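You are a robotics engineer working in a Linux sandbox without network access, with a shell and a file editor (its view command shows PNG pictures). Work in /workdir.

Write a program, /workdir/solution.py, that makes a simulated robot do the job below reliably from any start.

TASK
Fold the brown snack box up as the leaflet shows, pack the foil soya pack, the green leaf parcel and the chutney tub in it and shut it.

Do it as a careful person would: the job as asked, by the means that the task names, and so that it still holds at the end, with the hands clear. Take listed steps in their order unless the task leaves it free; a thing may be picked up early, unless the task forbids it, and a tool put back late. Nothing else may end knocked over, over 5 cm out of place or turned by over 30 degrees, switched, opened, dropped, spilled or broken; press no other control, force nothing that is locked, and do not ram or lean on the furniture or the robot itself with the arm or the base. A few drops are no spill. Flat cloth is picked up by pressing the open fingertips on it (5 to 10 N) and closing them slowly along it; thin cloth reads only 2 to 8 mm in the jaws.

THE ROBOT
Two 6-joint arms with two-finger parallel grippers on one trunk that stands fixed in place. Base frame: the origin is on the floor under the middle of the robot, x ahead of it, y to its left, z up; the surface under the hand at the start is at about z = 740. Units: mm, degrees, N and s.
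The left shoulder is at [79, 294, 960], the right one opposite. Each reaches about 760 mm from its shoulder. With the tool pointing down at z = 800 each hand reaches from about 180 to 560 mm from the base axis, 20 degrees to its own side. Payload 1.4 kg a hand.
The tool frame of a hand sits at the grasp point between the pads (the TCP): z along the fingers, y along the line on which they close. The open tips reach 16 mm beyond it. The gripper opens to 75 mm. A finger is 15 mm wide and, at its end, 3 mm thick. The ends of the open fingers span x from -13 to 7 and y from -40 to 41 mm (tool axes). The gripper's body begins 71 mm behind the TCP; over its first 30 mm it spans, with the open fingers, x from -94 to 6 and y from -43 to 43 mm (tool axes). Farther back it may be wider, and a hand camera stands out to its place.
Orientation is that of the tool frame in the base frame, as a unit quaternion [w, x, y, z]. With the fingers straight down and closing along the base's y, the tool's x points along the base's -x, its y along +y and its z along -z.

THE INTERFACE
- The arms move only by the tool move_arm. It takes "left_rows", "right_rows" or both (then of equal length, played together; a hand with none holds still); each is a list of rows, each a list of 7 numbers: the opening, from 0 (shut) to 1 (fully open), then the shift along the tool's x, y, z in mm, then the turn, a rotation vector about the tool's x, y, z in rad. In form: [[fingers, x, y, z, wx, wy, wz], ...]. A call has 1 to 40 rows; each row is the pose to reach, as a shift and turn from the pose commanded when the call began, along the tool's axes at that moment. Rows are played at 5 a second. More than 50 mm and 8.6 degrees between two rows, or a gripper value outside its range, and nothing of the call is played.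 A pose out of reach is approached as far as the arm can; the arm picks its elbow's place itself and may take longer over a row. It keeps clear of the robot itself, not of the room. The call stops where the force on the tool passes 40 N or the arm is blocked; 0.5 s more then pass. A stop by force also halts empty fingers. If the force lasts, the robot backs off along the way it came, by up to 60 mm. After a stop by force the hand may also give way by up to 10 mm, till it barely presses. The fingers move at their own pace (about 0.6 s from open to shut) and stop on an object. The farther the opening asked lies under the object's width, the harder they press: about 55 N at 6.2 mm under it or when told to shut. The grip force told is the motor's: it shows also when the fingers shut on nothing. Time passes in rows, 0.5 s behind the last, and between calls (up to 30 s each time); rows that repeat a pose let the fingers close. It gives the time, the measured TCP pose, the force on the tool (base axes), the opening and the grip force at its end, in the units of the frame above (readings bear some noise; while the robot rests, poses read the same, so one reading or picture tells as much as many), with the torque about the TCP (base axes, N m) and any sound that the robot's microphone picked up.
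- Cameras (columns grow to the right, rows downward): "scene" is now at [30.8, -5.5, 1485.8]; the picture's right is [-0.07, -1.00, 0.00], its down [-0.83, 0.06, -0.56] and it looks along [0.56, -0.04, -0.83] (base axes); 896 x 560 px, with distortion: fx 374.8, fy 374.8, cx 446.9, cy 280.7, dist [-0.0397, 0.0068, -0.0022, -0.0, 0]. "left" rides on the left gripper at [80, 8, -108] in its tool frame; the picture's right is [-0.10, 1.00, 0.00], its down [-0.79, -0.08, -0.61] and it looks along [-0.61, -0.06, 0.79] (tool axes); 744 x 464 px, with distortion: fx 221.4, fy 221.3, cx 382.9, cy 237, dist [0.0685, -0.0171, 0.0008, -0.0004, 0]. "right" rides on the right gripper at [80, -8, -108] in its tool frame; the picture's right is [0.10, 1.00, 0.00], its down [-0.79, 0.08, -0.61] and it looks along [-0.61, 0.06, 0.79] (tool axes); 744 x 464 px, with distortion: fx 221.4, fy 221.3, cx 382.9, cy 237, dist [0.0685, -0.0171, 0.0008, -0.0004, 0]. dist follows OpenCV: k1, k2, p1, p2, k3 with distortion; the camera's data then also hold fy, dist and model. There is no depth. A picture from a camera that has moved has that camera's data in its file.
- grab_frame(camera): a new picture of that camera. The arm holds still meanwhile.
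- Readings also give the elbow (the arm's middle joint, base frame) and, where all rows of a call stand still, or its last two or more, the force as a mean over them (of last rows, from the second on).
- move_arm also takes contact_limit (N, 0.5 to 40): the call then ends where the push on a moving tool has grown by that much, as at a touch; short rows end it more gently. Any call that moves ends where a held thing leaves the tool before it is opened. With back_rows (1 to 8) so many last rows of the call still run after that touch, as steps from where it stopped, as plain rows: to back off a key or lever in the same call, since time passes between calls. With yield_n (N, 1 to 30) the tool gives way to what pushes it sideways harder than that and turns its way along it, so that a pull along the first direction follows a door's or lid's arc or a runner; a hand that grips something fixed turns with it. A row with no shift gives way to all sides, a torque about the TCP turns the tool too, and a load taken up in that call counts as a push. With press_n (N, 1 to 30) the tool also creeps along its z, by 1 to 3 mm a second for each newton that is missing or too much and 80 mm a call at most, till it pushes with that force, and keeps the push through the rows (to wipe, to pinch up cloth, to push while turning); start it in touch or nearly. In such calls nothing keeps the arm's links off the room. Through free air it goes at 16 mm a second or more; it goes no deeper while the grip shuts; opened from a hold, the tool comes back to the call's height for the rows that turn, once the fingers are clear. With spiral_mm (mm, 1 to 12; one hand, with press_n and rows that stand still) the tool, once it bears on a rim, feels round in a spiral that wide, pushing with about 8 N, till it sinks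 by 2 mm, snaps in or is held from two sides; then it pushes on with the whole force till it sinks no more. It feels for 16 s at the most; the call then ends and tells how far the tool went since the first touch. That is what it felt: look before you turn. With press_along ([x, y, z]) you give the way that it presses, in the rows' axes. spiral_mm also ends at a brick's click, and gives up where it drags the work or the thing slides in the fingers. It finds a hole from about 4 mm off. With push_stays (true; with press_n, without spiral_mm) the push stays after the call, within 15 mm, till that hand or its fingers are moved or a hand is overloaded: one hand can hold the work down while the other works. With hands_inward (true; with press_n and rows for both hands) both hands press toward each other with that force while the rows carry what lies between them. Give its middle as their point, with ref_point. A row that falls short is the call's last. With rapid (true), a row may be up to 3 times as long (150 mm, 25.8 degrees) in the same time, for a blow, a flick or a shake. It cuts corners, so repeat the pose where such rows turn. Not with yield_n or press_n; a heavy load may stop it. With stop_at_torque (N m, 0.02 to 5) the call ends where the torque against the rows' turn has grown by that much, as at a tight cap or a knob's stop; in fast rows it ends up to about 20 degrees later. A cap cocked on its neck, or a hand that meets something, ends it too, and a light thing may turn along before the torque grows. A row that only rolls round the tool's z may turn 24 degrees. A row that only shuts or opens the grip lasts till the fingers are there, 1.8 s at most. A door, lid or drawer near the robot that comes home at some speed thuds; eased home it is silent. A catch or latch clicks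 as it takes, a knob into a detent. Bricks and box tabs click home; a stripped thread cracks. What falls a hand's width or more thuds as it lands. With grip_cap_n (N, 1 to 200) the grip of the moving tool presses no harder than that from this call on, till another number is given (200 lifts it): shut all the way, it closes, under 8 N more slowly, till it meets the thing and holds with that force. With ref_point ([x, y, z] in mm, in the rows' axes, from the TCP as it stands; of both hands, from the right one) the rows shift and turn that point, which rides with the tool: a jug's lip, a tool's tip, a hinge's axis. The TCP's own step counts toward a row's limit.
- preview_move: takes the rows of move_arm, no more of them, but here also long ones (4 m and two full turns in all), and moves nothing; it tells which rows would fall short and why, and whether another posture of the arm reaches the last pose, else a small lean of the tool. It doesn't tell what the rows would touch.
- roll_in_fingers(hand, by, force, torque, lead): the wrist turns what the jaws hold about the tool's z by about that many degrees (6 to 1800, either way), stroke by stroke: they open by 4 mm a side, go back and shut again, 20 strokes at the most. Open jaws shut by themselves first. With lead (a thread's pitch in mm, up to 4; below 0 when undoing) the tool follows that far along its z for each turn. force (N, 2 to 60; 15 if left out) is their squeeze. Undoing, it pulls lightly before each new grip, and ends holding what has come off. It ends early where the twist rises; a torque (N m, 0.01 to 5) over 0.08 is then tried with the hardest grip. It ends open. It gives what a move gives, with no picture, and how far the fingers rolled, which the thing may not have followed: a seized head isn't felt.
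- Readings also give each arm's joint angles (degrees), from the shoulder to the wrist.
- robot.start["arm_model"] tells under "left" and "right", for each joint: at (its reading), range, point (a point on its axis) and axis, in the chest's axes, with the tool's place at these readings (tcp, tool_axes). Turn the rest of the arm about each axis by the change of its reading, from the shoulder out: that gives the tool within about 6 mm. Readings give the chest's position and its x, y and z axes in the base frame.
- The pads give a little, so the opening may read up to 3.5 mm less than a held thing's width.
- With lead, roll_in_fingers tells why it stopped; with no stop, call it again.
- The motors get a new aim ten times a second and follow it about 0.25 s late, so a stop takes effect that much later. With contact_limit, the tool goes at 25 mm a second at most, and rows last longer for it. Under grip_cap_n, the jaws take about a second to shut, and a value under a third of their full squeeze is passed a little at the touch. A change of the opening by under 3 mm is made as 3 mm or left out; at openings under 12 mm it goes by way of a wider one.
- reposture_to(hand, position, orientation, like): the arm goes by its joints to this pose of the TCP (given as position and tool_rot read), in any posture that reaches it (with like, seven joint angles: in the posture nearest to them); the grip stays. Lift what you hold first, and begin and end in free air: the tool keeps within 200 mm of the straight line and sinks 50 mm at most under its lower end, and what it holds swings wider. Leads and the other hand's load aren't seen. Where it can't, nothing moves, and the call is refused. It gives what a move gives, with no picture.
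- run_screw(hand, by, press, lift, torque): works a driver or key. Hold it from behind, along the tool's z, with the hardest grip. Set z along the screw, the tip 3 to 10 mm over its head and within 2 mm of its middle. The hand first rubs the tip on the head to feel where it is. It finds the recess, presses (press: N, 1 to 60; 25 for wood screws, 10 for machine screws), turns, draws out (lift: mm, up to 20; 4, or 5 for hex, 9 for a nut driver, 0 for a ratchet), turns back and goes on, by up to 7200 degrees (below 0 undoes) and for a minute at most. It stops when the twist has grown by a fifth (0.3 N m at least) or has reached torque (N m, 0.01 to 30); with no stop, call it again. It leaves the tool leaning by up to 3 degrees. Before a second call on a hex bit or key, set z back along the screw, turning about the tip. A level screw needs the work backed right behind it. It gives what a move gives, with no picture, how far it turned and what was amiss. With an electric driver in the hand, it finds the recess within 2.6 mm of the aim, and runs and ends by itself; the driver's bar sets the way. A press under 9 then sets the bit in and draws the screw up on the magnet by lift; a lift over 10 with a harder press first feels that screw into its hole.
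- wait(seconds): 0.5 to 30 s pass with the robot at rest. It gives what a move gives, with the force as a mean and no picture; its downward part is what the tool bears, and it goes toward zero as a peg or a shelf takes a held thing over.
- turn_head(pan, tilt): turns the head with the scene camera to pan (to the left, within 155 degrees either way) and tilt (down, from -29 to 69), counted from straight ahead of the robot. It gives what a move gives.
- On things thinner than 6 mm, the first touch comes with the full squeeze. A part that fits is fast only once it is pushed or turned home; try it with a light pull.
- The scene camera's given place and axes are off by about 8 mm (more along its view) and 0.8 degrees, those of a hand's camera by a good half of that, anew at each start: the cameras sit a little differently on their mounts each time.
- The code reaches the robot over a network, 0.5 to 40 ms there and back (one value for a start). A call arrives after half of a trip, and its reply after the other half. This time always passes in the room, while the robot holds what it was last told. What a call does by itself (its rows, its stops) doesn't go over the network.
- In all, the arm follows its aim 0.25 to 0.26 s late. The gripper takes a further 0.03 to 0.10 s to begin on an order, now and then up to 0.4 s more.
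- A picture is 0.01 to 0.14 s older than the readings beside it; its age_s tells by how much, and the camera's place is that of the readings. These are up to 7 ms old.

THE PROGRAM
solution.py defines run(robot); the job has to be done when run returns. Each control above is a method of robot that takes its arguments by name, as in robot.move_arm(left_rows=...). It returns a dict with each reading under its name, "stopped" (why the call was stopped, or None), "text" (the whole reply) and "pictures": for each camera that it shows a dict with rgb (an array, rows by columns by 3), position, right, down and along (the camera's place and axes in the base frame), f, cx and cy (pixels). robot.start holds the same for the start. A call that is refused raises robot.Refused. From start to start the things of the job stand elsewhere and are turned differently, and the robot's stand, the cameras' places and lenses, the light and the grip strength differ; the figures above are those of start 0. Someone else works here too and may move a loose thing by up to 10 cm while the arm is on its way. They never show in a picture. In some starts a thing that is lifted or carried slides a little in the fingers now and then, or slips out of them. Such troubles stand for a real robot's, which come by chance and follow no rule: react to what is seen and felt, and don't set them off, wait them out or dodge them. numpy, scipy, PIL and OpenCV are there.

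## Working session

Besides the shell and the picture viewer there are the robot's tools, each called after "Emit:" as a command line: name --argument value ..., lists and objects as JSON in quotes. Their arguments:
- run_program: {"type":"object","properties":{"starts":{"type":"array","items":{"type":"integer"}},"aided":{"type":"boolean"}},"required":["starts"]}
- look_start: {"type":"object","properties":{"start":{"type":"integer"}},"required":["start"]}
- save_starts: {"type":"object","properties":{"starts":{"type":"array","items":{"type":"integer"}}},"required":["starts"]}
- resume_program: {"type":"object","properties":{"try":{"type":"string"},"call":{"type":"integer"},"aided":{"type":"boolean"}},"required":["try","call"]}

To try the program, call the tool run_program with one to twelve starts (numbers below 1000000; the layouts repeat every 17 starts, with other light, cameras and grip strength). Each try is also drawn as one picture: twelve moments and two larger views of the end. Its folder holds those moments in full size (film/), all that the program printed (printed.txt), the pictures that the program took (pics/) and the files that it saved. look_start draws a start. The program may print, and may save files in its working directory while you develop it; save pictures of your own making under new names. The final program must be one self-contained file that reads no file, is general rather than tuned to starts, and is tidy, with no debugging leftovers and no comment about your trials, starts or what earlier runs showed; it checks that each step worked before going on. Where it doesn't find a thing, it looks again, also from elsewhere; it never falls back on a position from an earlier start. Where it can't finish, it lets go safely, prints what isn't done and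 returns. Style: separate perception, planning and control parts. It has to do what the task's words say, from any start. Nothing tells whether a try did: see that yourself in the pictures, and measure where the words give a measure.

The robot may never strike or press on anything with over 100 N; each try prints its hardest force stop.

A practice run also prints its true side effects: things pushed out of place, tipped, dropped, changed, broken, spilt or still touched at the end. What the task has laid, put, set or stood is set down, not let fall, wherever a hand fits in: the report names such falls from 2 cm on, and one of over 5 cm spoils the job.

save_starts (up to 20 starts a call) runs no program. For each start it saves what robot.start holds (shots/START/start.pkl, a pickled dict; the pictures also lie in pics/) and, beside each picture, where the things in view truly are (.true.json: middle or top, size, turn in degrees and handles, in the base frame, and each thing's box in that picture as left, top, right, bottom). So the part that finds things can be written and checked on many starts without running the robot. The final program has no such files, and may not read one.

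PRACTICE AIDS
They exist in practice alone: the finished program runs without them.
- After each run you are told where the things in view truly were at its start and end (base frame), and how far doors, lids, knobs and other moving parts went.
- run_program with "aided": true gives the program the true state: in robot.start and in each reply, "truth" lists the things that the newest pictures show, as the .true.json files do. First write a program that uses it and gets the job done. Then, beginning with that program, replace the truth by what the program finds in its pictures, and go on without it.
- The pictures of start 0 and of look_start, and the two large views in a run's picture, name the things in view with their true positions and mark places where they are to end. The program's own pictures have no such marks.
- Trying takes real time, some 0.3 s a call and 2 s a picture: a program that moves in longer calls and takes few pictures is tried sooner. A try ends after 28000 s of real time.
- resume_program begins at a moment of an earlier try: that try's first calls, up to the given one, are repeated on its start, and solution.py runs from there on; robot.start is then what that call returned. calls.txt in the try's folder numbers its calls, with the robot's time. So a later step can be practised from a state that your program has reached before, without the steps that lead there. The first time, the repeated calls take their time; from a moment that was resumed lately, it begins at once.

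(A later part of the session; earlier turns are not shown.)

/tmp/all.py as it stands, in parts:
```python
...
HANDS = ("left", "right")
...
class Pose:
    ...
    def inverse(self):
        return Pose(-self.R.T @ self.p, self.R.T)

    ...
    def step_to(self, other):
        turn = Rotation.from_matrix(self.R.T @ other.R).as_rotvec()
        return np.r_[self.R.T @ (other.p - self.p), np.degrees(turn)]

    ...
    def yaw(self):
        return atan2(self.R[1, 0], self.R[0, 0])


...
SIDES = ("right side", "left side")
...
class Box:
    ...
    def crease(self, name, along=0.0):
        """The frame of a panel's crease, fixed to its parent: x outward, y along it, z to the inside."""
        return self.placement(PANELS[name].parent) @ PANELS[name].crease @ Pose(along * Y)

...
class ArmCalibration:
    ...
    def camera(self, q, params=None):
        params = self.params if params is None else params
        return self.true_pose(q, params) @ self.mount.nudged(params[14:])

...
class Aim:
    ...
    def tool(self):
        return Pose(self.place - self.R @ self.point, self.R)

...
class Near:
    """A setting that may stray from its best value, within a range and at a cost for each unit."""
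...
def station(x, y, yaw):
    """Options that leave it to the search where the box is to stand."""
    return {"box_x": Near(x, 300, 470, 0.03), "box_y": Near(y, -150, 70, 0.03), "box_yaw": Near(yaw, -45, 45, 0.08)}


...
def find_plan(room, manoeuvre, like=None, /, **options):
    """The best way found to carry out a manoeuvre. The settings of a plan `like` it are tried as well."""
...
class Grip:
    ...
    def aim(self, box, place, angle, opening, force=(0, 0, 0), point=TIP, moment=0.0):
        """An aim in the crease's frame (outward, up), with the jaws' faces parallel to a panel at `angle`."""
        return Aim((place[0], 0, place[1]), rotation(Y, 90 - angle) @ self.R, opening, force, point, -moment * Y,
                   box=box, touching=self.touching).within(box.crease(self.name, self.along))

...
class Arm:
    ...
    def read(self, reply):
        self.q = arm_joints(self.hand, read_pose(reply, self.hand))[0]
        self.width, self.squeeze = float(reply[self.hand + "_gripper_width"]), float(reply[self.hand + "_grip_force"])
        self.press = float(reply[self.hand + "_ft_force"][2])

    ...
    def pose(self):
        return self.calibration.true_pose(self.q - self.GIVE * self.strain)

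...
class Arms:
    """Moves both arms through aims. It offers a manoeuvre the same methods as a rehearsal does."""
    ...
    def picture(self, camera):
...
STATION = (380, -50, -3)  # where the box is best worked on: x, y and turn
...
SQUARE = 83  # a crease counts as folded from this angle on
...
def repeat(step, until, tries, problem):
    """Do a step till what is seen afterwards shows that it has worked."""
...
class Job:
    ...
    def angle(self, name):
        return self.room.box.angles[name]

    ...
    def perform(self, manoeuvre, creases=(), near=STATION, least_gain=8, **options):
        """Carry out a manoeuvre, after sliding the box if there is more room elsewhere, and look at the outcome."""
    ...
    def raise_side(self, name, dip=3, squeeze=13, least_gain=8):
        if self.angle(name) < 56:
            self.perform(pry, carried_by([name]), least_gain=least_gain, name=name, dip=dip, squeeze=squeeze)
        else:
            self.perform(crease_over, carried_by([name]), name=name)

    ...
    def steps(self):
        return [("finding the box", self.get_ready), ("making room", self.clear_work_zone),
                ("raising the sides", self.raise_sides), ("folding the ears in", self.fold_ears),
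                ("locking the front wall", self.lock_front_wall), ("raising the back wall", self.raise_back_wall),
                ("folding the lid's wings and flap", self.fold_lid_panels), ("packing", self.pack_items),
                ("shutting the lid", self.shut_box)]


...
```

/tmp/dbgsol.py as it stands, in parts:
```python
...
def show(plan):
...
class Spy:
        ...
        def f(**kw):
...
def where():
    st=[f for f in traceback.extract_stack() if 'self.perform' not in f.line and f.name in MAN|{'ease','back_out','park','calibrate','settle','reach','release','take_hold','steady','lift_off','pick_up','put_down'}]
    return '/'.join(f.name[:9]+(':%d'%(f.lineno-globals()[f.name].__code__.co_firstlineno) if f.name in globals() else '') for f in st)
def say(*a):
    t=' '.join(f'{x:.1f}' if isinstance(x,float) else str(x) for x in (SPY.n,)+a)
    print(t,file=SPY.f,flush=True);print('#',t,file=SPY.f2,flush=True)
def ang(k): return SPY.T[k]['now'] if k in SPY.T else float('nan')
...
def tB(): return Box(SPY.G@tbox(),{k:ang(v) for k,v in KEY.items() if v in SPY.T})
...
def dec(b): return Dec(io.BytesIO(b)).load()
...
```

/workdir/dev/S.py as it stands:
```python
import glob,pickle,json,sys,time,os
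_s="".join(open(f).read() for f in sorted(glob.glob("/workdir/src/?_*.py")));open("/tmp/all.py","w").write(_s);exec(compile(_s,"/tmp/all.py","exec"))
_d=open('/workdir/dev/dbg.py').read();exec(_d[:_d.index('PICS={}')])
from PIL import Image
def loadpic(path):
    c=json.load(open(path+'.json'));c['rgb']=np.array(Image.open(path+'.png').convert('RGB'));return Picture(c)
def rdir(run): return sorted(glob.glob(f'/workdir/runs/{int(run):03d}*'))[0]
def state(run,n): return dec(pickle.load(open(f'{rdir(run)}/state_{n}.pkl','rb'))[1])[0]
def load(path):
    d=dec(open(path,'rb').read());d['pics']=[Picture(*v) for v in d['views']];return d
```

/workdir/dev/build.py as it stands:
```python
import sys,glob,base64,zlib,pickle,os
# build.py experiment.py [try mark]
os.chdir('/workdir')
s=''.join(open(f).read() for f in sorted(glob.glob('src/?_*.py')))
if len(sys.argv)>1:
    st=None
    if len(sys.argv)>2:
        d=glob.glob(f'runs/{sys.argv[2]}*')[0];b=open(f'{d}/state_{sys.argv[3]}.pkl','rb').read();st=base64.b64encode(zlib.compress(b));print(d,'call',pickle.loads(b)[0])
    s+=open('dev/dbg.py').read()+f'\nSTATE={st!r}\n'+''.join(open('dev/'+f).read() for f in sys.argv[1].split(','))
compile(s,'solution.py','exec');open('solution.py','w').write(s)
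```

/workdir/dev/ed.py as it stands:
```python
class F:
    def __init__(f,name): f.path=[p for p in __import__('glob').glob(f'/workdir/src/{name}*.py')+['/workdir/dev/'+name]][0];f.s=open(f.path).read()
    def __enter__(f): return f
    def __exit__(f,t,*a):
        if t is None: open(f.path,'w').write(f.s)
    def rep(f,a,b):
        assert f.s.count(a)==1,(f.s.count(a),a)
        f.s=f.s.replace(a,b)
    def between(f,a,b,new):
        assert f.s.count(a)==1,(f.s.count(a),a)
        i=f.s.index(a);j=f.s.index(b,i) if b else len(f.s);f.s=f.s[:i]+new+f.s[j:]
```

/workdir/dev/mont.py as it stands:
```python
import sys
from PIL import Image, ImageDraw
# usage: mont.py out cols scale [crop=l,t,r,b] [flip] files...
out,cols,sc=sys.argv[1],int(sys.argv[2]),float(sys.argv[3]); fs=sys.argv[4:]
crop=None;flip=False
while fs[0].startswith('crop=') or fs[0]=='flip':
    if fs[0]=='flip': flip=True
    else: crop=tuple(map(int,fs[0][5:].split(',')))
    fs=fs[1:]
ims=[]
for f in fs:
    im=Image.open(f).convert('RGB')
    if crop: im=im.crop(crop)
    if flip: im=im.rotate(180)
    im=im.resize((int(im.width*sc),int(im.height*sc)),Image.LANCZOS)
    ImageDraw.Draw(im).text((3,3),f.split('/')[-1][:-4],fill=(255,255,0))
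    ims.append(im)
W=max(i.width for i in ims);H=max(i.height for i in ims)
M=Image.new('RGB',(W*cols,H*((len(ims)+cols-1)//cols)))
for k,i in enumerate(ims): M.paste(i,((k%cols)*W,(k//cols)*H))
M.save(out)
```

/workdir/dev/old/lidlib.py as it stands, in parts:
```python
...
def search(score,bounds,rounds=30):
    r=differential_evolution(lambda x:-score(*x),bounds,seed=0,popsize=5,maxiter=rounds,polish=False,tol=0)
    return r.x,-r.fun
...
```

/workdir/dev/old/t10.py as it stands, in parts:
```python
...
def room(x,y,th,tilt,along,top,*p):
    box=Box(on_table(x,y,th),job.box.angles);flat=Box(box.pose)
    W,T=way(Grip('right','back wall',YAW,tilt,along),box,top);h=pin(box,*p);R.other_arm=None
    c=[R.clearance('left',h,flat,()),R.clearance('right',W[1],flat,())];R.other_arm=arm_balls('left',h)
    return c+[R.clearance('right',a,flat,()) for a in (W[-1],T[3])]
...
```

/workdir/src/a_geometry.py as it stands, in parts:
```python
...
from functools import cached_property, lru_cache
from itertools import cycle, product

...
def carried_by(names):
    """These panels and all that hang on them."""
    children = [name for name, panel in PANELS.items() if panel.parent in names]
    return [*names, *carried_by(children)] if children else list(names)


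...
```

```bash
cd /workdir/dev; cp solution_103.py ../solution.py; d=$(ls ../runs | tail -1); bash L $d
```

```text
/workdir/runs/110_start229
57 ready views 11 10 G [ 20.  -12.2  -0.3] leaflet [ 763. -194.   -4.  463.]
57 set_aside x500 left flip0 soya(507,200,-39) y260 P0  loc [-1.7  3.  -0.5] err [-1.7  1.5  0.5] => (549,-237,-9)
87 set_aside x380 x_shift-7 left flip0 spin-64 leaf(494,83,19) y203 P2  loc [3.1 2.1 0.1] err [4.5 0.8 0.1] => (549,-237,-9)
117 rake right roll-90 lean57 tub(698,0,0) P8  => (548,-237,-9)
134 rake right roll90 lean60 swing5 tub(694,32,0) P9  => (549,-237,-9)
146 set_aside x380 x_shift17 turn-3 left flip0 lean-39 tub(650,74,0) y291 P7  loc [-2.2  0.8  0. ] err [-2.3  0.4  0.3] => (549,-237,-9)
169 pry dip3 squeeze13 right yaw90 tilt-22 lean24 RS P28  => (547,-238,-9) RS=-1 RFE=1 RBE=1
185 pry dip2 squeeze16 right yaw90 tilt-21 lean24 RS P28  => (547,-238,-9) RS=-1 RFE=1 RBE=1
200 pry dip4 squeeze10 right yaw90 tilt-21 lean24 RS P28  => (545,-238,-8) RS=-2 RFE=-0 RBE=2
215 drag right roll180 ->(454,-50,-8) P0  => (488,-134,-12)
229 pry dip2 squeeze13 right yaw-90 tilt-19 lean30 RS P21  => (487,-134,-12) RS=-2 RFE=-0 RBE=1
245 pry dip4 squeeze16 right yaw-90 tilt-25 lean34 RS P19  => (483,-134,-11) RS=-1 RFE=1 RBE=1
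260 pry dip3 squeeze13 right yaw-90 tilt-24 lean34 RS P19  => (482,-133,-11) RS=-2 RFE=1 RBE=2
275 pry dip2 squeeze16 right yaw-90 tilt-25 lean35 RS P19  => (481,-134,-11) RS=-1 RFE=2 RBE=2
290 pry dip4 squeeze10 right yaw-90 tilt-25 lean35 RS P18  => (477,-134,-11) RS=-1 RFE=1 RBE=1
306 pry dip2 squeeze13 right yaw-90 tilt-25 lean35 RS P18  => (475,-133,-11) RS=-1 RFE=2 RBE=2
321 pry dip4 squeeze16 right yaw-90 tilt-25 lean35 RS P18  => (473,-133,-10) RS=-2 RFE=2 RBE=2
336 pry dip3 squeeze13 right yaw-90 tilt-25 lean35 RS P18  => (471,-133,-10) RS=-2 RFE=2 RBE=2
351 pry dip2 squeeze16 right yaw-90 tilt-24 lean35 RS P17  => (469,-134,-10) RS=-2 RFE=2 RBE=2
367 pry dip4 squeeze10 right yaw-90 tilt-24 lean35 RS P17  => (466,-134,-10) RS=-2 RFE=1 RBE=2
379 pry dip2 squeeze13 right yaw-90 tilt-25 lean36 RS P17  => (464,-134,-9) RS=-1 RFE=1 RBE=1
393 pry dip4 squeeze16 right yaw-90 tilt-25 lean36 RS P17  => (460,-134,-9) RS=-2 RFE=1 RBE=2
408 pry dip3 squeeze13 right yaw-90 tilt-25 lean36 RS P17  => (457,-134,-9) RS=-2 RFE=1 RBE=2
425 pry dip2 squeeze16 right yaw-90 tilt-24 lean36 RS P16  => (455,-134,-8) RS=-2 RFE=1 RBE=1
440 pry dip4 squeeze10 right yaw-90 tilt-21 lean35 RS P17  => (452,-134,-8) RS=-2 RFE=1 RBE=2
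456 FAILED Failed('the right side does not stay up') []
456 end t=719 cpu=115 @(451,-135,742,-8,t0) tub(401,289,750,t0) soya(502,258,750,t0) leaf(366,201,750,t0)
```

```bash
cd /workdir/dev; cmp ../solution.py solution_103.py && echo plain; bash T 110_start229 169 300 | grep -v "park\|rea" | head -70; sed -n '/^def locate_camera/,/^def disc/p' ../src/b_perception.py
```

```text
plain
# 169 look (549,-237,-9)
# 169 pry dip3 squeeze13 right yaw90 tilt-22 lean24 RS P28 
177 :18 R10 F[1 1 18] w75.0 
178 :19 R6 F[-1 1 26] w64.8 
179 :21 R10 F[2 3 24] w39.8 @(546,-238,741,-9,t0) 
180 :25 R12 F[0 1 -2] w74.8 
# 185 look (547,-238,-9) RS=-1 RFE=1 RBE=1
# 185 pry dip2 squeeze16 right yaw90 tilt-21 lean24 RS P28 
192 :18 R10 F[0 0 18] w74.8 
193 :19 R6 F[-1 1 26] w66.0 
194 :21 R10 F[0 3 26] w40.0 
195 :25 R12 F[0 0 -2] w75.0 
# 200 look (547,-238,-9) RS=-1 RFE=1 RBE=1
# 200 pry dip4 squeeze10 right yaw90 tilt-21 lean24 RS P28 
207 :18 R10 F[4 -1 16] w74.5 
208 :19 R6 F[-2 2 25] w68.0 
209 :21 R10 F[1 2 26] w40.8 @(544,-239,741,-9,t0) 
210 :25 R12 F[0 1 -2] w74.8 
# 215 look (545,-238,-8) RS=-2 RFE=-0 RBE=2
# 215 drag right roll180 ->(454,-50,-8) P0 
221 :4/steady:6 R10 F[0 1 11] w14.5 
222 :7 R30 F[-2 -6 9] w14.5 @(488,-134,742,-12,t0) 
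223 :8/lift_off:2 R8 F[-1 -1 -3] w14.5 
# 229 look (488,-134,-12)
# 229 pry dip2 squeeze13 right yaw-90 tilt-19 lean30 RS P21 
237 :18 R10 F[3 2 14] w75.0 
238 :19 R6 F[-3 3 22] w70.2 
239 :21 R10 F[4 2 24] w36.5 @(486,-134,741,-12,t0) 
240 :25 R12 F[2 1 -2] w75.0 
# 245 look (487,-134,-12) RS=-2 RFE=-0 RBE=1
# 245 pry dip4 squeeze16 right yaw-90 tilt-25 lean34 RS P19 
252 :18 R10 F[2 0 14] w74.5 
253 :19 R6 F[0 2 24] w63.2 @(484,-133,741,-12,t0) 
254 :21 R14 F[3 3 22] w12.2 
255 :25 R14 F[0 1 -2] w75.0 
# 260 look (483,-134,-11) RS=-1 RFE=1 RBE=1
# 260 pry dip3 squeeze13 right yaw-90 tilt-24 lean34 RS P19 
267 :18 R10 F[2 1 12] w75.0 
268 :19 R6 F[0 3 21] w66.8 @(482,-134,741,-11,t0) 
269 :21 R14 F[-2 2 22] w28.2 
270 :25 R14 F[-2 -1 -2] w75.0 
# 275 look (482,-133,-11) RS=-2 RFE=1 RBE=2
# 275 pry dip2 squeeze16 right yaw-90 tilt-25 lean35 RS P19 
282 :18 R10 F[3 2 13] w75.0 
283 :19 R6 F[0 4 23] w69.5 @(480,-134,741,-11,t0) 
284 :21 R13 F[0 1 22] w24.8 
285 :25 R14 F[-2 0 -1] w74.5 
# 290 look (481,-134,-11) RS=-1 RFE=2 RBE=2
# 290 pry dip4 squeeze10 right yaw-90 tilt-25 lean35 RS P18 
298 :18 R10 F[4 2 14] w74.2 
299 :19 R6 F[-1 4 23] w65.0 @(478,-133,741,-11,t0) 
300 :21 R14 F[2 2 22] w7.5 
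def locate_camera(picture, guess, prior=(20, 20, 20, 6, 6, 6), reaches=(26, 16, 8, 4, 3, 2)):
    """A camera's pose in the frame of the flat blank and its covariance, or None."""
    points, outward = outline_samples()
    points[:, 2] = CARD * (np.sum((guess.p - points) * outward, 1) < 0)
    x = np.zeros(6)
    for reach in reaches:
        pixels, normals = picture.image_normals(points, np.cross(Z, outward), outward, guess.nudged(x))
        edges, found = card_edges(picture, pixels, normals, reach)
        if found.sum() < 60:
            return None

        def misses(x):
            return np.sum((picture.project(points[found], guess.nudged(x)) - edges[found]) * normals[found], 1)

        x, covariance = robust_fit(misses, x, prior, 0.3 + reach / 8)
    if np.mean(np.abs(misses(x)) < 1) < 0.75:
        return None
    return guess.nudged(x), covariance


def locate_mount(pictures, guess):
    """A hand camera's true pose in its tool frame, from the outline of the open fingers."""
    corners = np.array([(6, 56.6, -35), (6, 44.6, -4), (6, 42.1, 15), (7.6, 38.3, 16), (7.6, 39.7, 16),
                        (7.6, 37.5, 16), (-5.7, 37.5, 16), (-31.2, 37.5, -20)]) - [1.5, 0, 0.8]
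    points, along = [], []
    for side in (1, -1):
        finger = corners * [1, side, 1]
        for a, b, count in ((0, 1, 8), (1, 2, 8), (4, 3, 3), (5, 6, 5), (6, 7, 12)):
            points += [finger[a] + t * (finger[b] - finger[a]) for t in np.linspace(0.2, 0.8, count)]
            along += [side * unit(finger[b] - finger[a])] * count
    points, along = np.array(points), np.array(along)
    picture = pictures[0]
    brightness = np.mean([p.rgb.max(2) for p in pictures], 0)
    x = np.zeros(6)
    for reach in (22, 14, 8, 4, 3):
        pixels = picture.project(points, guess.nudged(x))
        normals = unit(picture.project(points + along, guess.nudged(x)) - pixels)[:, ::-1] * [-1, 1]
        steps = np.arange(-reach, reach + 0.1, 0.25)
        lines = sample(brightness, pixels[:, None] + normals[:, None] * steps[:, None], order=3)
        edges = pixels + normals * steps[np.gradient(lines, axis=1).argmax(1), None]
        x, _ = robust_fit(lambda x: 2 * np.sum((picture.project(points, guess.nudged(x)) - edges) * normals, 1),
                          x, [5, 5, 5, 0.4, 0.4, 0.4], reach / 2)
    return guess.nudged(x)


class ArmCalibration:
    """Tells where a tool truly is from where its motors read it.

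    The model has an offset for each joint, an error of the arm's root, give under the arm's own
    weight and a correction of the camera's mount. It is fitted to views of the flat blank.
    """

    PRIOR = np.r_[[2.5] * 6, 16, 10, 2, 0.4, 1.0, 1.0, 0.7, 6.0, [1.2] * 3, [0.2] * 3]
    SCATTER = np.diag(np.square([0.7, 0.7, 0.7, 0.15, 0.15, 0.15]))

    def __init__(self, hand, mount):
        self.hand, self.mount = hand, mount
        self.params = np.zeros(len(self.PRIOR))
        self.views = []

    def sag(self, q, params):
        tool, points, axes = arm_chain(self.hand, q)
        return -np.cross(axes, tool([-25, 0, -100]) - points)[:, 2] / 1000 * np.repeat(params[12:14], 3)

    def true_pose(self, q, params=None):
        params = self.params if params is None else params
        tool = arm_chain(self.hand, q + params[:6] + self.sag(q, params))[0]
        root = Pose(arm_root(self.hand))
        return root.nudged(params[6:12]) @ root.inverse() @ tool

    def unbent_joints(self, tool):
        """The readings for a true pose of the tool if the arm had no weight, and their margin."""
        root = Pose(arm_root(self.hand))
        return arm_joints(self.hand, root @ root.nudged(self.params[6:12]).inverse() @ tool, self.params[:6])

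    def joints_for(self, tool):
        """The readings at which the tool is truly at this pose."""
        q = self.unbent_joints(tool)[0]
        return q - self.sag(q, self.params)

    def camera(self, q, params=None):
        params = self.params if params is None else params
        return self.true_pose(q, params) @ self.mount.nudged(params[14:])

    def add_view(self, q, camera, covariance):
        whitening = np.linalg.inv(np.linalg.cholesky(0.25 * covariance + self.SCATTER))
        self.views.append((q, camera, whitening))

        def misses(params):
            return np.concatenate([w @ seen.step_to(self.camera(at, params)) for at, seen, w in self.views])

        for scale in (100, 3):
            self.params, _ = robust_fit(misses, self.params, self.PRIOR, scale, rounds=1)


def disc(diameter):
```

```bash
cd /workdir/dev; cat > /tmp/a.py <<'EOF'
from S import *
np.set_printoptions(precision=1,suppress=True,linewidth=200)
for d in ['/workdir/runs/110_start229']+sorted(glob.glob('/workdir/runs/101_start*'))[:8]:
    fs=sorted(glob.glob(d+'/state_*.pkl'),key=lambda s:int(s.split('_')[-1][:-4]))
    job,G,_=dec(pickle.load(open(fs[0],'rb'))[1])
    for h in ('right',) if '229' not in d else HANDS:
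        c=job.arms[h].calibration
        r=np.array([seen.step_to(c.camera(q)) for q,seen,w in c.views])
        print(d[-8:],h[0],c.params,'\n     mount',c.mount.p,'rms',np.sqrt((r**2).mean(0)),'fr',job.arms[h].friction)
EOF
OMP_NUM_THREADS=1 python - </tmp/a.py
cat > x.py <<'EOF'
_send=Arms.send
def send(self,steps,**o):
    w=where()
    if w=='pry:21':
        for k in range(0,len(steps),3):
            _send(self,steps[k:k+3],**o);self.picture('right');say('lean',self['right'].width,ang('RS'))
        return len(steps),'',0
    r=_send(self,steps,**o)
    if w in('pry:18','pry:19'):
        self.picture('right');self.picture('left');a=self['right'];C=tB().crease('right side').inverse()
        say(w,a.width,[C(a.pose((x,s*a.width/2,16))) for s in (1,-1) for x in (-6,6)],a.aim.tool.step_to(a.pose))
    return r
Arms.send=send
def experiment(job):
    job.raise_side('right side',3,13,99)
EOF
python build.py x.py 110_start229 260
```

```text
start229 l [  1.1   0.6   0.   -1.4   3.3   0.4  15.5 -13.   -0.7  -0.2  -1.1  -0.2   0.7   4.5  -0.8   0.3   0.1   0.1   0.3   0.3] 
     mount [  82.4   12.6 -108.8] rms [0.7 1.  0.8 0.1 0.2 0.1] fr [0.3 0.8 0.6 0.6 0.5 0.3]
start229 r [ 0.1  0.2  0.2  2.9  1.9 -1.7 30.5 -7.3 -2.3 -0.3 -0.3  0.   0.2  4.3 -0.1  0.1 -0.4  0.1 -0.  -0. ] 
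     mount [  89.8   -5.  -110.5] rms [0.6 0.5 0.7 0.1 0.1 0.2] fr [0.3 0.8 0.8 0.5 0.5 0.3]
start102 r [ 1.   0.3 -0.   0.3  3.9  1.9 14.  11.2 -1.6  0.2 -1.   0.2  1.2  5.2  0.2  0.5 -0.6  0.2 -0.1 -0.1] 
     mount [  78.2   -6.5 -109.6] rms [0.6 0.6 1.  0.1 0.1 0.2] fr [0.3 0.6 0.5 0.6 0.5 0.4]
start113 r [ 0.9 -0.1  0.7  0.   1.6 -1.4 26.8 16.3  0.4 -0.1 -0.6  0.1  0.7  4.8 -0.2  0.5 -0.1  0.2 -0.  -0. ] 
     mount [  80.3   -8.4 -114.6] rms [0.6 0.7 0.6 0.1 0.1 0.1] fr [0.3 0.6 0.6 0.4 0.6 0.3]
start136 r [ 0.4  0.4 -0.2  0.4  3.9  1.7 20.5  4.  -2.2  0.2 -1.   0.1  1.2  5.2  0.1  0.6 -0.6  0.2  0.1  0.1] 
     mount [  77.5   -2.5 -101.4] rms [0.9 0.8 0.8 0.1 0.1 0.2] fr [0.2 0.6 0.4 0.5 0.4 0.4]
start137 r [-0.5  0.1  0.8  1.5 -2.8  1.  24.  -8.3  0.4 -0.4 -0.7 -0.1  0.9  5.4  0.2  0.2 -0.1  0.1 -0.  -0. ] 
     mount [ 73.2  -7.7 -98.2] rms [0.8 0.9 0.8 0.2 0.2 0.1] fr [0.4 0.7 0.5 0.2 0.5 0.3]
start139 r [-0.2 -0.7  0.  -3.7 -0.5 -1.8  2.6 -2.9 -0.3 -0.1 -0.1 -0.   1.2  3.2 -0.1 -0.  -0.6  0.   0.  -0. ] 
     mount [  72.5   -5.9 -105.8] rms [0.8 0.8 0.6 0.2 0.1 0.2] fr [0.3 0.6 0.6 0.5 0.6 0.3]
start140 r [  0.    0.3   0.5  -2.9   0.5   1.6   8.  -21.9  -0.4  -0.1  -1.1   0.    0.6   2.7   0.5   0.9  -0.8  -0.   -0.1  -0.1] 
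     mount [  75.7   -8.6 -105.2] rms [0.7 0.6 0.8 0.1 0.2 0.2] fr [0.3 0.6 0.5 0.5 0.5 0.2]
start141 r [ -0.2   0.8  -0.    0.9  -1.3  -2.1 -12.3  -7.5  -1.8   0.1  -1.   -0.    0.4   7.6   0.5   0.3  -0.4   0.2   0.   -0.1] 
     mount [  83.7   -5.3 -105.3] rms [0.5 0.7 0.7 0.1 0.2 0.1] fr [0.4 0.6 0.5 0.4 0.5 0.3]
start142 r [  1.    0.2   1.    1.6   0.4   1.2  31.3 -21.8  -1.2  -0.   -1.    0.2   0.8   4.    0.5   0.5   0.3   0.1  -0.1  -0.1] 
     mount [  76.1   -8.8 -104.2] rms [0.7 0.7 0.2 0.1 0.1 0.1] fr [0.4 0.7 0.7 0.4 0.5 0.4]
runs/110_start229 call 260
```

Emit:
resume_program --try "110_start229" --call 260 --aided true

```text
start 229: the program ran to its end; ended at 409 s after 28 calls; force stops 0; side effects: none; picture: runs/111_start229/film.png
truly, at the start (base frame, mm): brown snack box middle [531.0, -222.0, 741.0], turned 171.0 degrees; foil soya pack middle [488.0, 217.0, 750.0], turned 140.0 degrees; brown snack box inside top [531.0, -224.0, 743.0], turned 171.0 degrees; green leaf parcel middle [473.0, 99.0, 750.0], turned 20.0 degrees; chutney tub middle [680.0, 16.0, 750.0], turned -6.0 degrees; brown snack box right side middle [419.0, -205.0, 741.0], turned to 0.0 degrees (shut 90.0, open 0.0); brown snack box right front ear middle [438.0, -89.0, 741.0], turned to -0.0 degrees (shut 90.0, open 0.0); brown snack box right back ear middle [401.0, -321.0, 741.0], turned to 0.0 degrees (shut 90.0, open 0.0); brown snack box inner wall middle [559.0, -47.0, 741.0], turned to -0.0 degrees (shut 90.0, open 0.0); brown snack box wall top middle [554.0, -76.0, 741.0], turned to -0.0 degrees (shut 90.0, open 0.0); brown snack box front wall middle [549.0, -106.0, 741.0], turned to -0.0 degrees (shut 90.0, open 0.0); brown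 snack box back wall middle [513.0, -339.0, 741.0], turned to -0.0 degrees (shut 90.0, open 0.0); brown snack box right lid wing middle [393.0, -438.0, 741.0], turned to 0.0 degrees (shut 90.0, open 0.0); brown snack box lid middle [495.0, -451.0, 741.0], turned to 0.0 degrees (shut 90.0, open 0.0); brown snack box left side middle [643.0, -240.0, 741.0], turned to 0.0 degrees (shut 90.0, open 0.0); brown snack box left front ear middle [661.0, -124.0, 741.0], turned to -0.0 degrees (shut 90.0, open 0.0)
truly, at the end (base frame, mm): brown snack box middle [460.0, -119.0, 742.0], turned 169.0 degrees; foil soya pack middle [482.0, 273.0, 750.0], turned -179.0 degrees; brown snack box inside top [459.0, -121.0, 743.0], turned 169.0 degrees; green leaf parcel middle [346.0, 216.0, 750.0], turned 0.0 degrees; chutney tub middle [381.0, 304.0, 750.0], turned -30.0 degrees; brown snack box right lid wing middle [314.0, -330.0, 742.0], turned to 0.0 degrees (shut 90.0, open 0.0); brown snack box lid flap middle [395.0, -453.0, 742.0], turned to 0.0 degrees (shut 90.0, open 0.0); brown snack box lid middle [416.0, -346.0, 742.0], turned to -0.0 degrees (shut 90.0, open 0.0); brown snack box right back ear middle [326.0, -213.0, 742.0], turned to 0.1 degrees (shut 90.0, open 0.0); brown snack box back wall middle [437.0, -235.0, 742.0], turned to 0.0 degrees (shut 90.0, open 0.0); brown snack box left lid wing middle [516.0, -369.0, 742.0], turned to 0.0 degrees (shut 90.0, open 0.0); brown snack box left back ear middle [548.0, -256.0, 742.0], turned to 0.0 degrees (shut 90.0, open 0.0); brown snack box right side middle [349.0, -98.0, 742.0], turned to 0.0 degrees (shut 90.0, open 0.0); cup rack middle [415.0, 785.0, 748.0], turned -90.0 degrees
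truly, parts that move: brown snack box right side turns from 90 (shut) to 0 (open) degrees: 0 at the start, 0 to 7.1 on the way, 0 at the end; brown snack box right front ear turns from 90 (shut) to 0 (open) degrees: -0 at the start, -0 to -0 on the way, 0 at the end; brown snack box right back ear turns from 90 (shut) to 0 (open) degrees: 0 at the start, 0 to 0.1 on the way, 0.1 at the end; brown snack box inner wall turns from 90 (shut) to 0 (open) degrees: -0 at the start, -0 to -0 on the way, 0 at the end; brown snack box wall top turns from 90 (shut) to 0 (open) degrees: -0 at the start, -0 to -0 on the way, -0 at the end; brown snack box front wall turns from 90 (shut) to 0 (open) degrees: -0 at the start, -0 to 0.1 on the way, 0 at the end; brown snack box back wall turns from 90 (shut) to 0 (open) degrees: -0 at the start, -0 to -0 on the way, 0 at the end; brown snack box right lid wing turns from 90 (shut) to 0 (open) degrees: 0 at the start, 0 to 0 on the way, 0 at the end
```

```bash
cd /workdir/dev; cp solution_103.py ../solution.py; d=$(ls ../runs | tail -1); cat ../runs/$d/log.txt; ls ../runs/$d/pics/*.png | xargs -n1 basename | tr '\n' ' '
```

```text
260 pry dip3 squeeze13 right yaw-90 tilt-24 lean34 RS P19 
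269 pry:18 75.0 [array([61.2, -7.8,  3.4]), array([61.2,  3.3, -1.1]), array([-13.7,  -6.8,   6.1]), array([-13.7,   4.4,   1.5])] [ 3.3  0.7 -0.1 -0.8  1.8  0.6]
272 pry:19 66.8 [array([54.7, -5.3,  1.5]), array([54.5,  5.9, -2.8]), array([-12.1,  -5.1,   3.5]), array([-12.2,   6.1,  -0.8])] [ 5.9  3.4  0.8 -1.3  2.9  0.1]
274 lean 66.5 7.1
276 lean 48.2 0.0
278 lean 29.0 0.0
280 lean 0.0 0.0
282 lean 0.0 0.0
288   look (478,-133,-11) RS=-1 RFE=1 RBE=2
288 end t=409 cpu=3 @(478,-133,742,-11,t0) tub(401,289,750,t0) soya(502,258,750,t0) leaf(366,201,750,t0)
298_right.png 304_right.png 305_scene.png 307_right.png 308_left.png 310_right.png 311_left.png 313_right.png 315_right.png 317_right.png 319_right.png 321_right.png 325_scene.png 326_left.png 327_right.png 
```

```bash
cd /workdir/dev; P=../runs/111_start229/pics; python mont.py /tmp/m.png 2 2.2 crop=220,150,550,340 $P/307_right.png $P/310_right.png $P/313_right.png $P/315_right.png; grep -n "class Aim" -A75 ../src/c_planning.py | head -120
```

```text
19:class Aim:
20-    """Where a point of the tool is to be, how the tool stands, its opening and what it exerts there.
21-
22-    With `shut` the jaws squeeze what fills that opening. `box` is the box as it should be by then.
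23-    With `touching` the fingers may be on the table, on flat card and on the panels and things named.
24-    """
25-
26-    def __init__(self, place, R, opening=0.0, force=(0, 0, 0), point=TIP, moment=(0, 0, 0), shut=False, box=None,
27-                 touching=None):
28-        self.place, self.R, self.opening = np.asarray(place, float), R, opening
29-        self.force, self.point, self.moment = np.array([force, point, moment], float)
30-        self.shut, self.box, self.touching = shut, box, touching
31-
32-    @property
33-    def tool(self):
34-        return Pose(self.place - self.R @ self.point, self.R)
35-
36-    def but(self, **changes):
37-        return Aim(**{**vars(self), **changes})
38-
39-    def about(self, point):
40-        """The same pose, given by another point of the tool."""
41-        return self.but(place=self.tool(point), point=point)
42-
43-    def shifted(self, shift, **changes):
44-        return self.but(place=self.place + shift, **changes)
45-
46-    def relaxed(self, **changes):
47-        return self.but(force=(0, 0, 0), moment=(0, 0, 0), **changes)
48-
49-    def opened(self, opening, **changes):
50-        return self.relaxed(opening=opening, shut=False, **changes)
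51-
52-    def backed(self, distance):
53-        return self.relaxed().shifted(-distance * self.R[:, 2])
54-
55-    def lifted(self, height):
56-        return self.relaxed().shifted(height * Z)
57-
58-    def landing(self):
59-        """The aims that set the tool down gently and then put this aim's load on."""
60-        return [*map(self.lifted, (8, 4, 1.5, 0)), *[self.but(force=n * unit(self.force)) for n in (1, 2.5)], self]
61-
62-    def within(self, frame):
63-        """This aim, given in a frame, as seen from outside that frame."""
64-        return self.but(place=frame(self.place), R=frame.R @ self.R, force=frame.R @ self.force,
65-                        moment=frame.R @ self.moment)
66-
67-    def toward(self, other, share):
68-        turn, start = Pose(R=self.R).step_to(Pose(R=other.R))[3:], self.tool(other.point)
69-        return other.but(place=start + share * (other.place - start), R=self.R @ rotation(turn, share),
70-                         force=self.force + share * (other.force - self.force),
71-                         moment=self.moment + share * (other.moment - self.moment))
72-
73-
74-# Parked, the hands are out of the head's view of the table and their cameras look at it from the sides.
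75-PARKING = {hand: Aim((270, 435 * SIDE[hand], 950), attitude(0, 31, 120 * SIDE[hand]), JAW_SPAN) for hand in HANDS}
76-
77-
78-def stacked(aims, field):
79-    return np.array([getattr(aim, field) for aim in aims], float)
80-
81-
82-def tool_poses(aims):
83-    return Pose([aim.tool.p for aim in aims], stacked(aims, "R"))
84-
85-
86-def ball_row(start, end, count):
87-    return np.linspace(start, end, count, axis=-2)
88-
89-
90-FINGER_BALLS = np.vstack([ball_row([0, 1, 12, 4], [0, 2, -4, 5], 3), ball_row([-1, 4, -14, 7], [-9, 17, -58, 16], 4),
91-                          ball_row([-11, 2, 3, 3], [-19, 3, -8, 4], 2), [[-42, 16, -58, 15]],
92-                          ball_row([-27, 4, -20, 6], [-75, 12, -60, 14], 4)])
93-BODY_BALLS = np.vstack([[[x, y, -86, 19] for x in (-12, -44, -76) for y in (-26, 0, 26)],
94-                        ball_row([-44, 0, -120, 34], [-44, 0, -180, 34], 3),
```

View /tmp/m.png

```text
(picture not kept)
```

```bash
cd /workdir/dev; cat > /tmp/a.py <<'EOF'
import glob,re,collections
S=collections.defaultdict(list);S2=collections.defaultdict(list);seq=[]
for d in sorted(glob.glob('/workdir/runs/*_start*/log.txt')):
    run=int(d.split('/')[-2][:3])
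    if run<76: continue
    ang={'RS':0,'LS':0};cur=None;n={'RS':0,'LS':0};txt=open(d).read()
    if 'ready views' not in txt: continue
    order=[]
    for l in txt.splitlines():
        w=l.split()
        if w[1]=='pry':
            side='RS' if ' RS ' in l else 'LS';t=re.search(r'tilt(-?\d+)',l);t=int(t[1]) if t else 0
            cur=(side,'L' if ' left ' in l else 'R',re.search(r'yaw(-?\d+)',l)[1],int(round(t/10))*10)
        elif w[1]=='look':
            for s in ang:
                m=re.search(r' '+s+r'=(-?\d+)',l)
                if m:
                    a=int(m[1])
                    if cur and cur[0]==s:
                        if s not in order: order.append(s)
                        n[s]+=1
                        if ang[s]<8: S[cur].append((a>8,d.split('/')[-2]))
                        else: S2[cur].append(a-ang[s])
                    ang[s]=a
            cur=None
    seq.append((d.split('/')[-2][4:],order[:1],n['RS'],n['LS']))
for k in sorted(S):
    v=S[k];print(k,sum(a for a,_ in v),'/',len(v),'starts',len({b for _,b in v}),dict(collections.Counter(b[:3]+'_'+b[9:] for a,b in v if not a)))
print()
for k in sorted(S2): v=S2[k];print(k,sum(a>3 for a in v),'/',len(v))
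print(collections.Counter((s[1][0] if s[1] else None) for s in seq));print(sorted(collections.Counter(s[2] for s in seq).items()));print(sorted(collections.Counter(s[3] for s in seq).items()))
EOF
python - </tmp/a.py; sed -n '/^class Near/,$p' ../src/c_planning.py
```

```text
('LS', 'L', '-90', -20) 6 / 6 starts 6 {}
('LS', 'L', '-90', -10) 1 / 1 starts 1 {}
('LS', 'L', '-90', 0) 5 / 5 starts 5 {}
('LS', 'R', '-90', 0) 10 / 15 starts 10 {'076_2': 5}
('LS', 'R', '-90', 20) 5 / 14 starts 6 {'088_48': 2, '091_65': 1, '101_139': 6}
('LS', 'R', '90', -10) 2 / 2 starts 2 {}
('LS', 'R', '90', 0) 54 / 56 starts 55 {'085_17': 1, '088_25': 1}
('LS', 'R', '90', 10) 8 / 10 starts 10 {'085_17': 1, '085_25': 1}
('LS', 'R', '90', 20) 3 / 3 starts 3 {}
('RS', 'L', '90', 10) 4 / 7 starts 5 {'079_2': 2, '088_48': 1}
('RS', 'L', '90', 20) 32 / 63 starts 33 {'076_0': 1, '076_1': 1, '081_17': 9, '085_17': 2, '088_29': 1, '088_44': 1, '090_51': 3, '090_60': 2, '097_102': 3, '097_119': 1, '101_102': 2, '101_136': 2, '101_137': 2, '101_29': 1}
('RS', 'R', '-90', -20) 9 / 27 starts 10 {'079_3': 1, '088_42': 1, '101_139': 1, '110_229': 15}
('RS', 'R', '-90', -10) 15 / 16 starts 15 {'079_11': 1}
('RS', 'R', '-90', 0) 16 / 16 starts 16 {}
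('RS', 'R', '90', -20) 10 / 13 starts 11 {'110_229': 3}
('RS', 'R', '90', -10) 2 / 2 starts 2 {}
('RS', 'R', '90', 0) 3 / 7 starts 4 {'076_7': 3, '079_8': 1}
('RS', 'R', '90', 10) 2 / 2 starts 2 {}
('RS', 'R', '90', 20) 1 / 1 starts 1 {}

('LS', 'L', '-90', -20) 11 / 11
('LS', 'L', '-90', -10) 5 / 5
('LS', 'L', '-90', 0) 8 / 8
('LS', 'R', '-90', 0) 14 / 18
('LS', 'R', '-90', 10) 8 / 8
('LS', 'R', '90', -10) 5 / 5
('LS', 'R', '90', 0) 107 / 107
('LS', 'R', '90', 10) 14 / 14
('LS', 'R', '90', 20) 1 / 1
('RS', 'L', '90', 0) 3 / 3
('RS', 'L', '90', 10) 11 / 11
('RS', 'L', '90', 20) 69 / 69
('RS', 'R', '-90', -20) 29 / 29
('RS', 'R', '-90', -10) 49 / 49
('RS', 'R', '-90', 0) 23 / 23
('RS', 'R', '90', -20) 14 / 15
('RS', 'R', '90', -10) 3 / 5
('RS', 'R', '90', 0) 3 / 4
('RS', 'R', '90', 10) 4 / 4
('RS', 'R', '90', 20) 2 / 2
Counter({'LS': 60, 'RS': 38, None: 1})
[(0, 2), (2, 5), (3, 55), (4, 21), (5, 7), (6, 5), (7, 2), (12, 1), (18, 1)]
[(0, 3), (2, 17), (3, 72), (4, 5), (9, 1), (10, 1)]
class Near:
    """A setting that may stray from its best value, within a range and at a cost for each unit."""

    def __init__(self, best, low, high, cost):
        self.best, self.low, self.high, self.span, self.cost = best, low, high, high - low, cost

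    def nearest(self, value):
        return float(np.clip(round(value), self.low, self.high))


class Plan:
    """A manoeuvre with all its settings, rated by their cost and by the room that it leaves."""

    AMPLE_GAP = 12.0

    def __init__(self, room, manoeuvre, settings, cost):
        self.manoeuvre, self.settings, self.box = manoeuvre, settings, room.box
        if "box_x" in settings:
            self.box = room.box.moved(on_table(settings["box_x"], settings["box_y"], settings["box_yaw"]))
        rehearsal = Rehearsal()
        self.outcome = self.run(rehearsal) or self.box
        self.gaps = rehearsal.least_gaps(room)
        self.clearance = min(self.gaps.values())
        self.penalty = cost + sum(0.6 * max(0, self.AMPLE_GAP - gap) + 4 * max(0, -gap) for gap in self.gaps.values())

    def run(self, arms):
        """Gives the box as the manoeuvre should leave it, or None if that is as before."""
        settings = {name: value for name, value in self.settings.items() if not name.startswith("box_")}
        return self.manoeuvre(arms, self.box, **settings)

    def __lt__(self, other):
        return self.penalty < other.penalty


def station(x, y, yaw):
    """Options that leave it to the search where the box is to stand."""
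    return {"box_x": Near(x, 300, 470, 0.03), "box_y": Near(y, -150, 70, 0.03), "box_yaw": Near(yaw, -45, 45, 0.08)}


class Search:
    """Searches a manoeuvre's settings: each option is a fixed value, a tuple of alternatives or a `Near`."""

    def __init__(self, room, manoeuvre, options):
        self.room, self.manoeuvre = room, manoeuvre
        self.ranges = {name: option for name, option in options.items() if isinstance(option, Near)}
        self.choices = {name: option if isinstance(option, tuple) else [getattr(option, "best", option)]
                        for name, option in options.items()}
        self.generator = np.random.default_rng(0)

    def rated(self, settings):
        cost = sum(near.cost * abs(settings[name] - near.best) for name, near in self.ranges.items())
        return Plan(self.room, self.manoeuvre, settings, cost)

    def first_plans(self):
        return [self.rated(dict(zip(self.choices, values))) for values in product(*self.choices.values())]

    def changed(self, plan, values):
        return self.rated({**plan.settings, **{name: self.ranges[name].nearest(value) for name, value in values}})

    def improved(self, plan, effort, spread):
        """Vary a few settings at a time and keep what is better."""
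        for _ in range(effort * len(self.ranges)):
            names = self.generator.permutation(list(self.ranges))[:self.generator.integers(1, 5)]
            values = [self.generator.normal(plan.settings[name], spread * self.ranges[name].span) for name in names]
            plan = min(plan, self.changed(plan, zip(names, values)))
        return plan

    def evolved(self, plan):
        """Vary all settings together, each round in the ways that did best before. Slow, but finds narrow gaps."""
        middle = np.array([plan.settings[name] for name in self.ranges], float)
        scatter = np.diag([(near.span / 4)**2 for near in self.ranges.values()])
        for _ in range(70):
            draws = self.generator.multivariate_normal(middle, scatter, 20)
            best = sorted(self.changed(plan, zip(self.ranges, values)) for values in draws)[:5]
            steps = np.array([[other.settings[name] for name in self.ranges] for other in best]) - middle
            middle, scatter = middle + steps.mean(0), 0.8 * scatter + 0.25 * steps.T @ steps / len(steps)
            plan = min(plan, best[0])
        return plan


def find_plan(room, manoeuvre, like=None, /, **options):
    """The best way found to carry out a manoeuvre. The settings of a plan `like` it are tried as well."""
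    search = Search(room, manoeuvre, {**(manoeuvre.__kwdefaults__ or {}), **options})
    plans = search.first_plans()
    if like:
        plans.append(search.rated({name: like.settings[name] for name in search.choices}))
    for count, effort, spread in ((8, 2, 0.4), (3, 6, 0.25), (1, 12, 0.12), (1, 6, 0.04)):
        plans.sort()
        if plans[0].penalty > 2:
            plans[:count] = [search.improved(plan, effort, spread) for plan in plans[:count]]
    for plan in sorted(plans)[:4]:
        if "box_x" in options and min(plans).clearance < -2:
            plans.append(search.evolved(plan))
    return min(plans)
```

```bash
cd /workdir/dev; cat > /tmp/a.py <<'EOF'
from S import *
np.set_printoptions(precision=1,suppress=True,linewidth=200)
import re
def firstpry(d):
    L=[l.split() for l in open(f'/workdir/runs/{d}/log.txt')]
    return [w[0] for w in L if w[1]=='pry'][0]
cases=[('110_start229',169),('110_start229',260)]+[(d,firstpry(d)) for d in ('101_start139','101_start102','101_start137','101_start29')]
for d,n in cases[int(os.environ['K'])::2]:
    job,G,_=dec(pickle.load(open(f'/workdir/runs/{d}/state_{n}.pkl','rb'))[1]);room=job.room;b=room.box.pose
    o=[f'{d} {n} {b.p[:2]} {b.yaw:.0f}']
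    for name in SIDES:
        for c in (0.3,1.2):
            T=Near(0,-25,25,c)
            p=find_plan(room,pry,name=name,tilt=T)
            e=find_plan(room,pry,name=name,tilt=T,**{**station(*STATION),'box_yaw':b.yaw})
            o.append(f'   {c} {show(p)} || {show(e)}'.replace('pry dip3 squeeze13 ','').replace('box_',''))
    print('\n'.join(o),flush=True)
EOF
(K=0 OMP_NUM_THREADS=1 timeout 550 python - </tmp/a.py &  K=1 OMP_NUM_THREADS=1 timeout 550 python - </tmp/a.py; wait)
```

```text
110_start229 169 [ 549.4 -237.7] -9
   0.3 right yaw90 tilt-22 lean24 RS P28  || left yaw-90 tilt25 along-21 lean31 RS x470 y-38 yaw-9 P33 reach:1
   1.2 right yaw90 tilt-9 along4 lean24 RS P39 reach:0 || right yaw-90 along-4 lean27 RS x432 y-129 yaw-9 P22 
   0.3 right yaw-90 tilt25 along3 LS P324 reach:-67 || right yaw90 along-3 LS x399 y-106 yaw-9 P3 
   1.2 right yaw-90 tilt22 LS P346 reach:-68 || right yaw90 LS x401 y-124 yaw-9 P3 
110_start229 260 [ 484.  -134.2] -12
   0.3 right yaw-90 tilt-24 lean34 RS P19  || right yaw-90 tilt-16 lean36 RS x436 y-88 yaw-12 P18 
   1.2 right yaw-90 along35 lean24 RS P26  || right yaw-90 along3 lean29 RS x432 y-150 yaw-12 P22 
   0.3 right yaw-90 tilt19 along-35 LS P9  || right yaw90 tilt4 LS x401 y-99 yaw-12 P3 
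   1.2 right yaw-90 tilt7 along-35 LS P19 reach:0 || right yaw90 along-5 LS x401 y-130 yaw-12 P4 
101_start102 109 [468.2 -64.1] 15
   0.3 left yaw90 tilt25 along-35 lean39 RS P17  || right yaw90 along15 lean26 RS x419 y-52 yaw15 P22 
   1.2 right yaw90 along4 lean24 RS P28 reach:1 || right yaw90 along13 lean26 RS x419 y-61 yaw15 P22 
   0.3 left yaw-90 tilt-25 along35 LS P144 reach:-27 || right yaw-90 tilt3 LS x401 y-84 yaw15 P3 
   1.2 left yaw-90 tilt-25 along35 LS P167 reach:-27 || right yaw90 along-8 LS x402 y-130 yaw15 P4 
101_start139 119 [ 523.1 -130.3] -7
   0.3 right yaw-90 tilt-25 lean25 RS P28  || left yaw90 tilt25 along-5 lean29 RS x434 y-50 yaw-7 P26 
   1.2 right yaw90 tilt-9 along35 lean26 RS P40 reach:1 || right yaw-90 lean25 RS x436 y-150 yaw-7 P25 
   0.3 right yaw-90 tilt25 along-35 LS P176 reach:-34 || right yaw90 LS x401 y-124 yaw-7 P3 
   1.2 right yaw-90 tilt25 along-35 LS P198 reach:-34 || right yaw90 LS x401 y-124 yaw-7 P3 
101_start137 88 [348.3 -61.9] -3
   0.3 right yaw-90 tilt22 along35 lean24 RS P161 stand:-26 reach:4 || left yaw90 tilt23 along-10 lean31 RS x424 y-60 yaw-3 P24 
   1.2 right yaw-90 tilt22 along35 lean24 RS P181 stand:-26 reach:4 || right yaw-90 along6 lean29 RS x415 y-131 yaw-3 P20 
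   0.3 right yaw90 LS P0  || right yaw90 along-7 LS x365 y-59 yaw-3 P1 
   1.2 right yaw90 LS P0  || right yaw90 along-7 LS x365 y-59 yaw-3 P1 
101_start29 83 [442.6 -74.6] 21
   0.3 left yaw90 tilt25 along-9 RS P9  || right yaw90 along16 lean29 RS x412 y-138 yaw21 P21 
   1.2 right yaw90 along4 lean24 RS P23  || right yaw90 along21 lean28 RS x413 y-110 yaw21 P22 
   0.3 left yaw-90 tilt-25 along35 LS P15  || right yaw90 along-3 LS x379 y-96 yaw21 P2 
   1.2 left yaw-90 tilt-25 along35 LS P37  || right yaw90 LS x380 y-110 yaw21 P2 
```

```bash
cd /workdir/dev; cp -r ../src /tmp/src_103; cat > /tmp/a.py <<'EOF'
from ed import F
with F('f') as f:
    f.between('    def raise_side(self','    def fold_ears','''    def raise_side(self, name, dip=3, squeeze=13, tilt_cost=0.3, least_gain=8):
        if self.angle(name) >= 56:
            self.perform(crease_over, carried_by([name]), name=name)
        elif self.angle(name) >= 5:
            self.perform(pry, carried_by([name]), least_gain=least_gain, name=name)
        else:  # the edge of flat card slips off a tilted fingertip more easily
            self.perform(pry, carried_by([name]), least_gain=least_gain, name=name, dip=dip, squeeze=squeeze,
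                         tilt=Near(0, -25, 25, tilt_cost))

    def work_on_side(self, name, ways):
        """Go on raising a side till it stands, or till three tries have not got it any higher."""
        misses = 0
        for way in islice(ways, 8):
            before = self.angle(name)
            if before <= SQUARE - 5 and misses < 3:
                self.raise_side(name, *way)
                misses += self.angle(name) < before + 4

    def raise_sides(self):
        """A side that does not come up is left for later: by the other one, the box can be turned to suit it."""
        order = cycle(sorted(SIDES, key=lambda name: find_plan(self.room, pry, name=name).penalty))
        ways = {name: cycle(PRYING_WAYS) for name in SIDES}
        turns = ((name, ways[name]) for name in order)
        repeat(lambda: self.work_on_side(*next(turns)), lambda: min(map(self.angle, SIDES)) > SQUARE - 5, 14,
               "a side does not stay up")
        for name in SIDES:
            if self.angle(name) < SQUARE + 2:  # its ear would stand too high for the front wall to roll over
                self.raise_side(name)

''')
    f.rep('LEAST_CLEARANCE = -12.0\n','''LEAST_CLEARANCE = -12.0
PRYING_WAYS = [(3, 13, 0.3, 8), (3, 13, 1.5, 8), (2.5, 16, 1.5, 3), (4, 10, 0.6, 3), (2, 13, 1.5, 3), (3.5, 16, 0.3, 3),
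               (4, 16, 3.0, 3)]
''')
EOF
python - </tmp/a.py; grep -n "^from itertools" ../src/a_geometry.py; sed -i 's/^from itertools import cycle, /from itertools import cycle, islice, /' ../src/a_geometry.py; grep -n "^from itertools" ../src/a_geometry.py
cat > x.py <<'EOF'
def experiment(job):
    for way in [(3,13,1.5,99),(2.5,16,1.5,99),(3,13,1.5,3),(2.5,16,1.5,3),(4,10,1.5,3)]:
        if job.angle('right side')<35: job.raise_side('right side',*way)
EOF
python build.py x.py 110_start229 260
```

```text
10:from itertools import cycle, product
10:from itertools import cycle, islice, product
runs/110_start229 call 260
```

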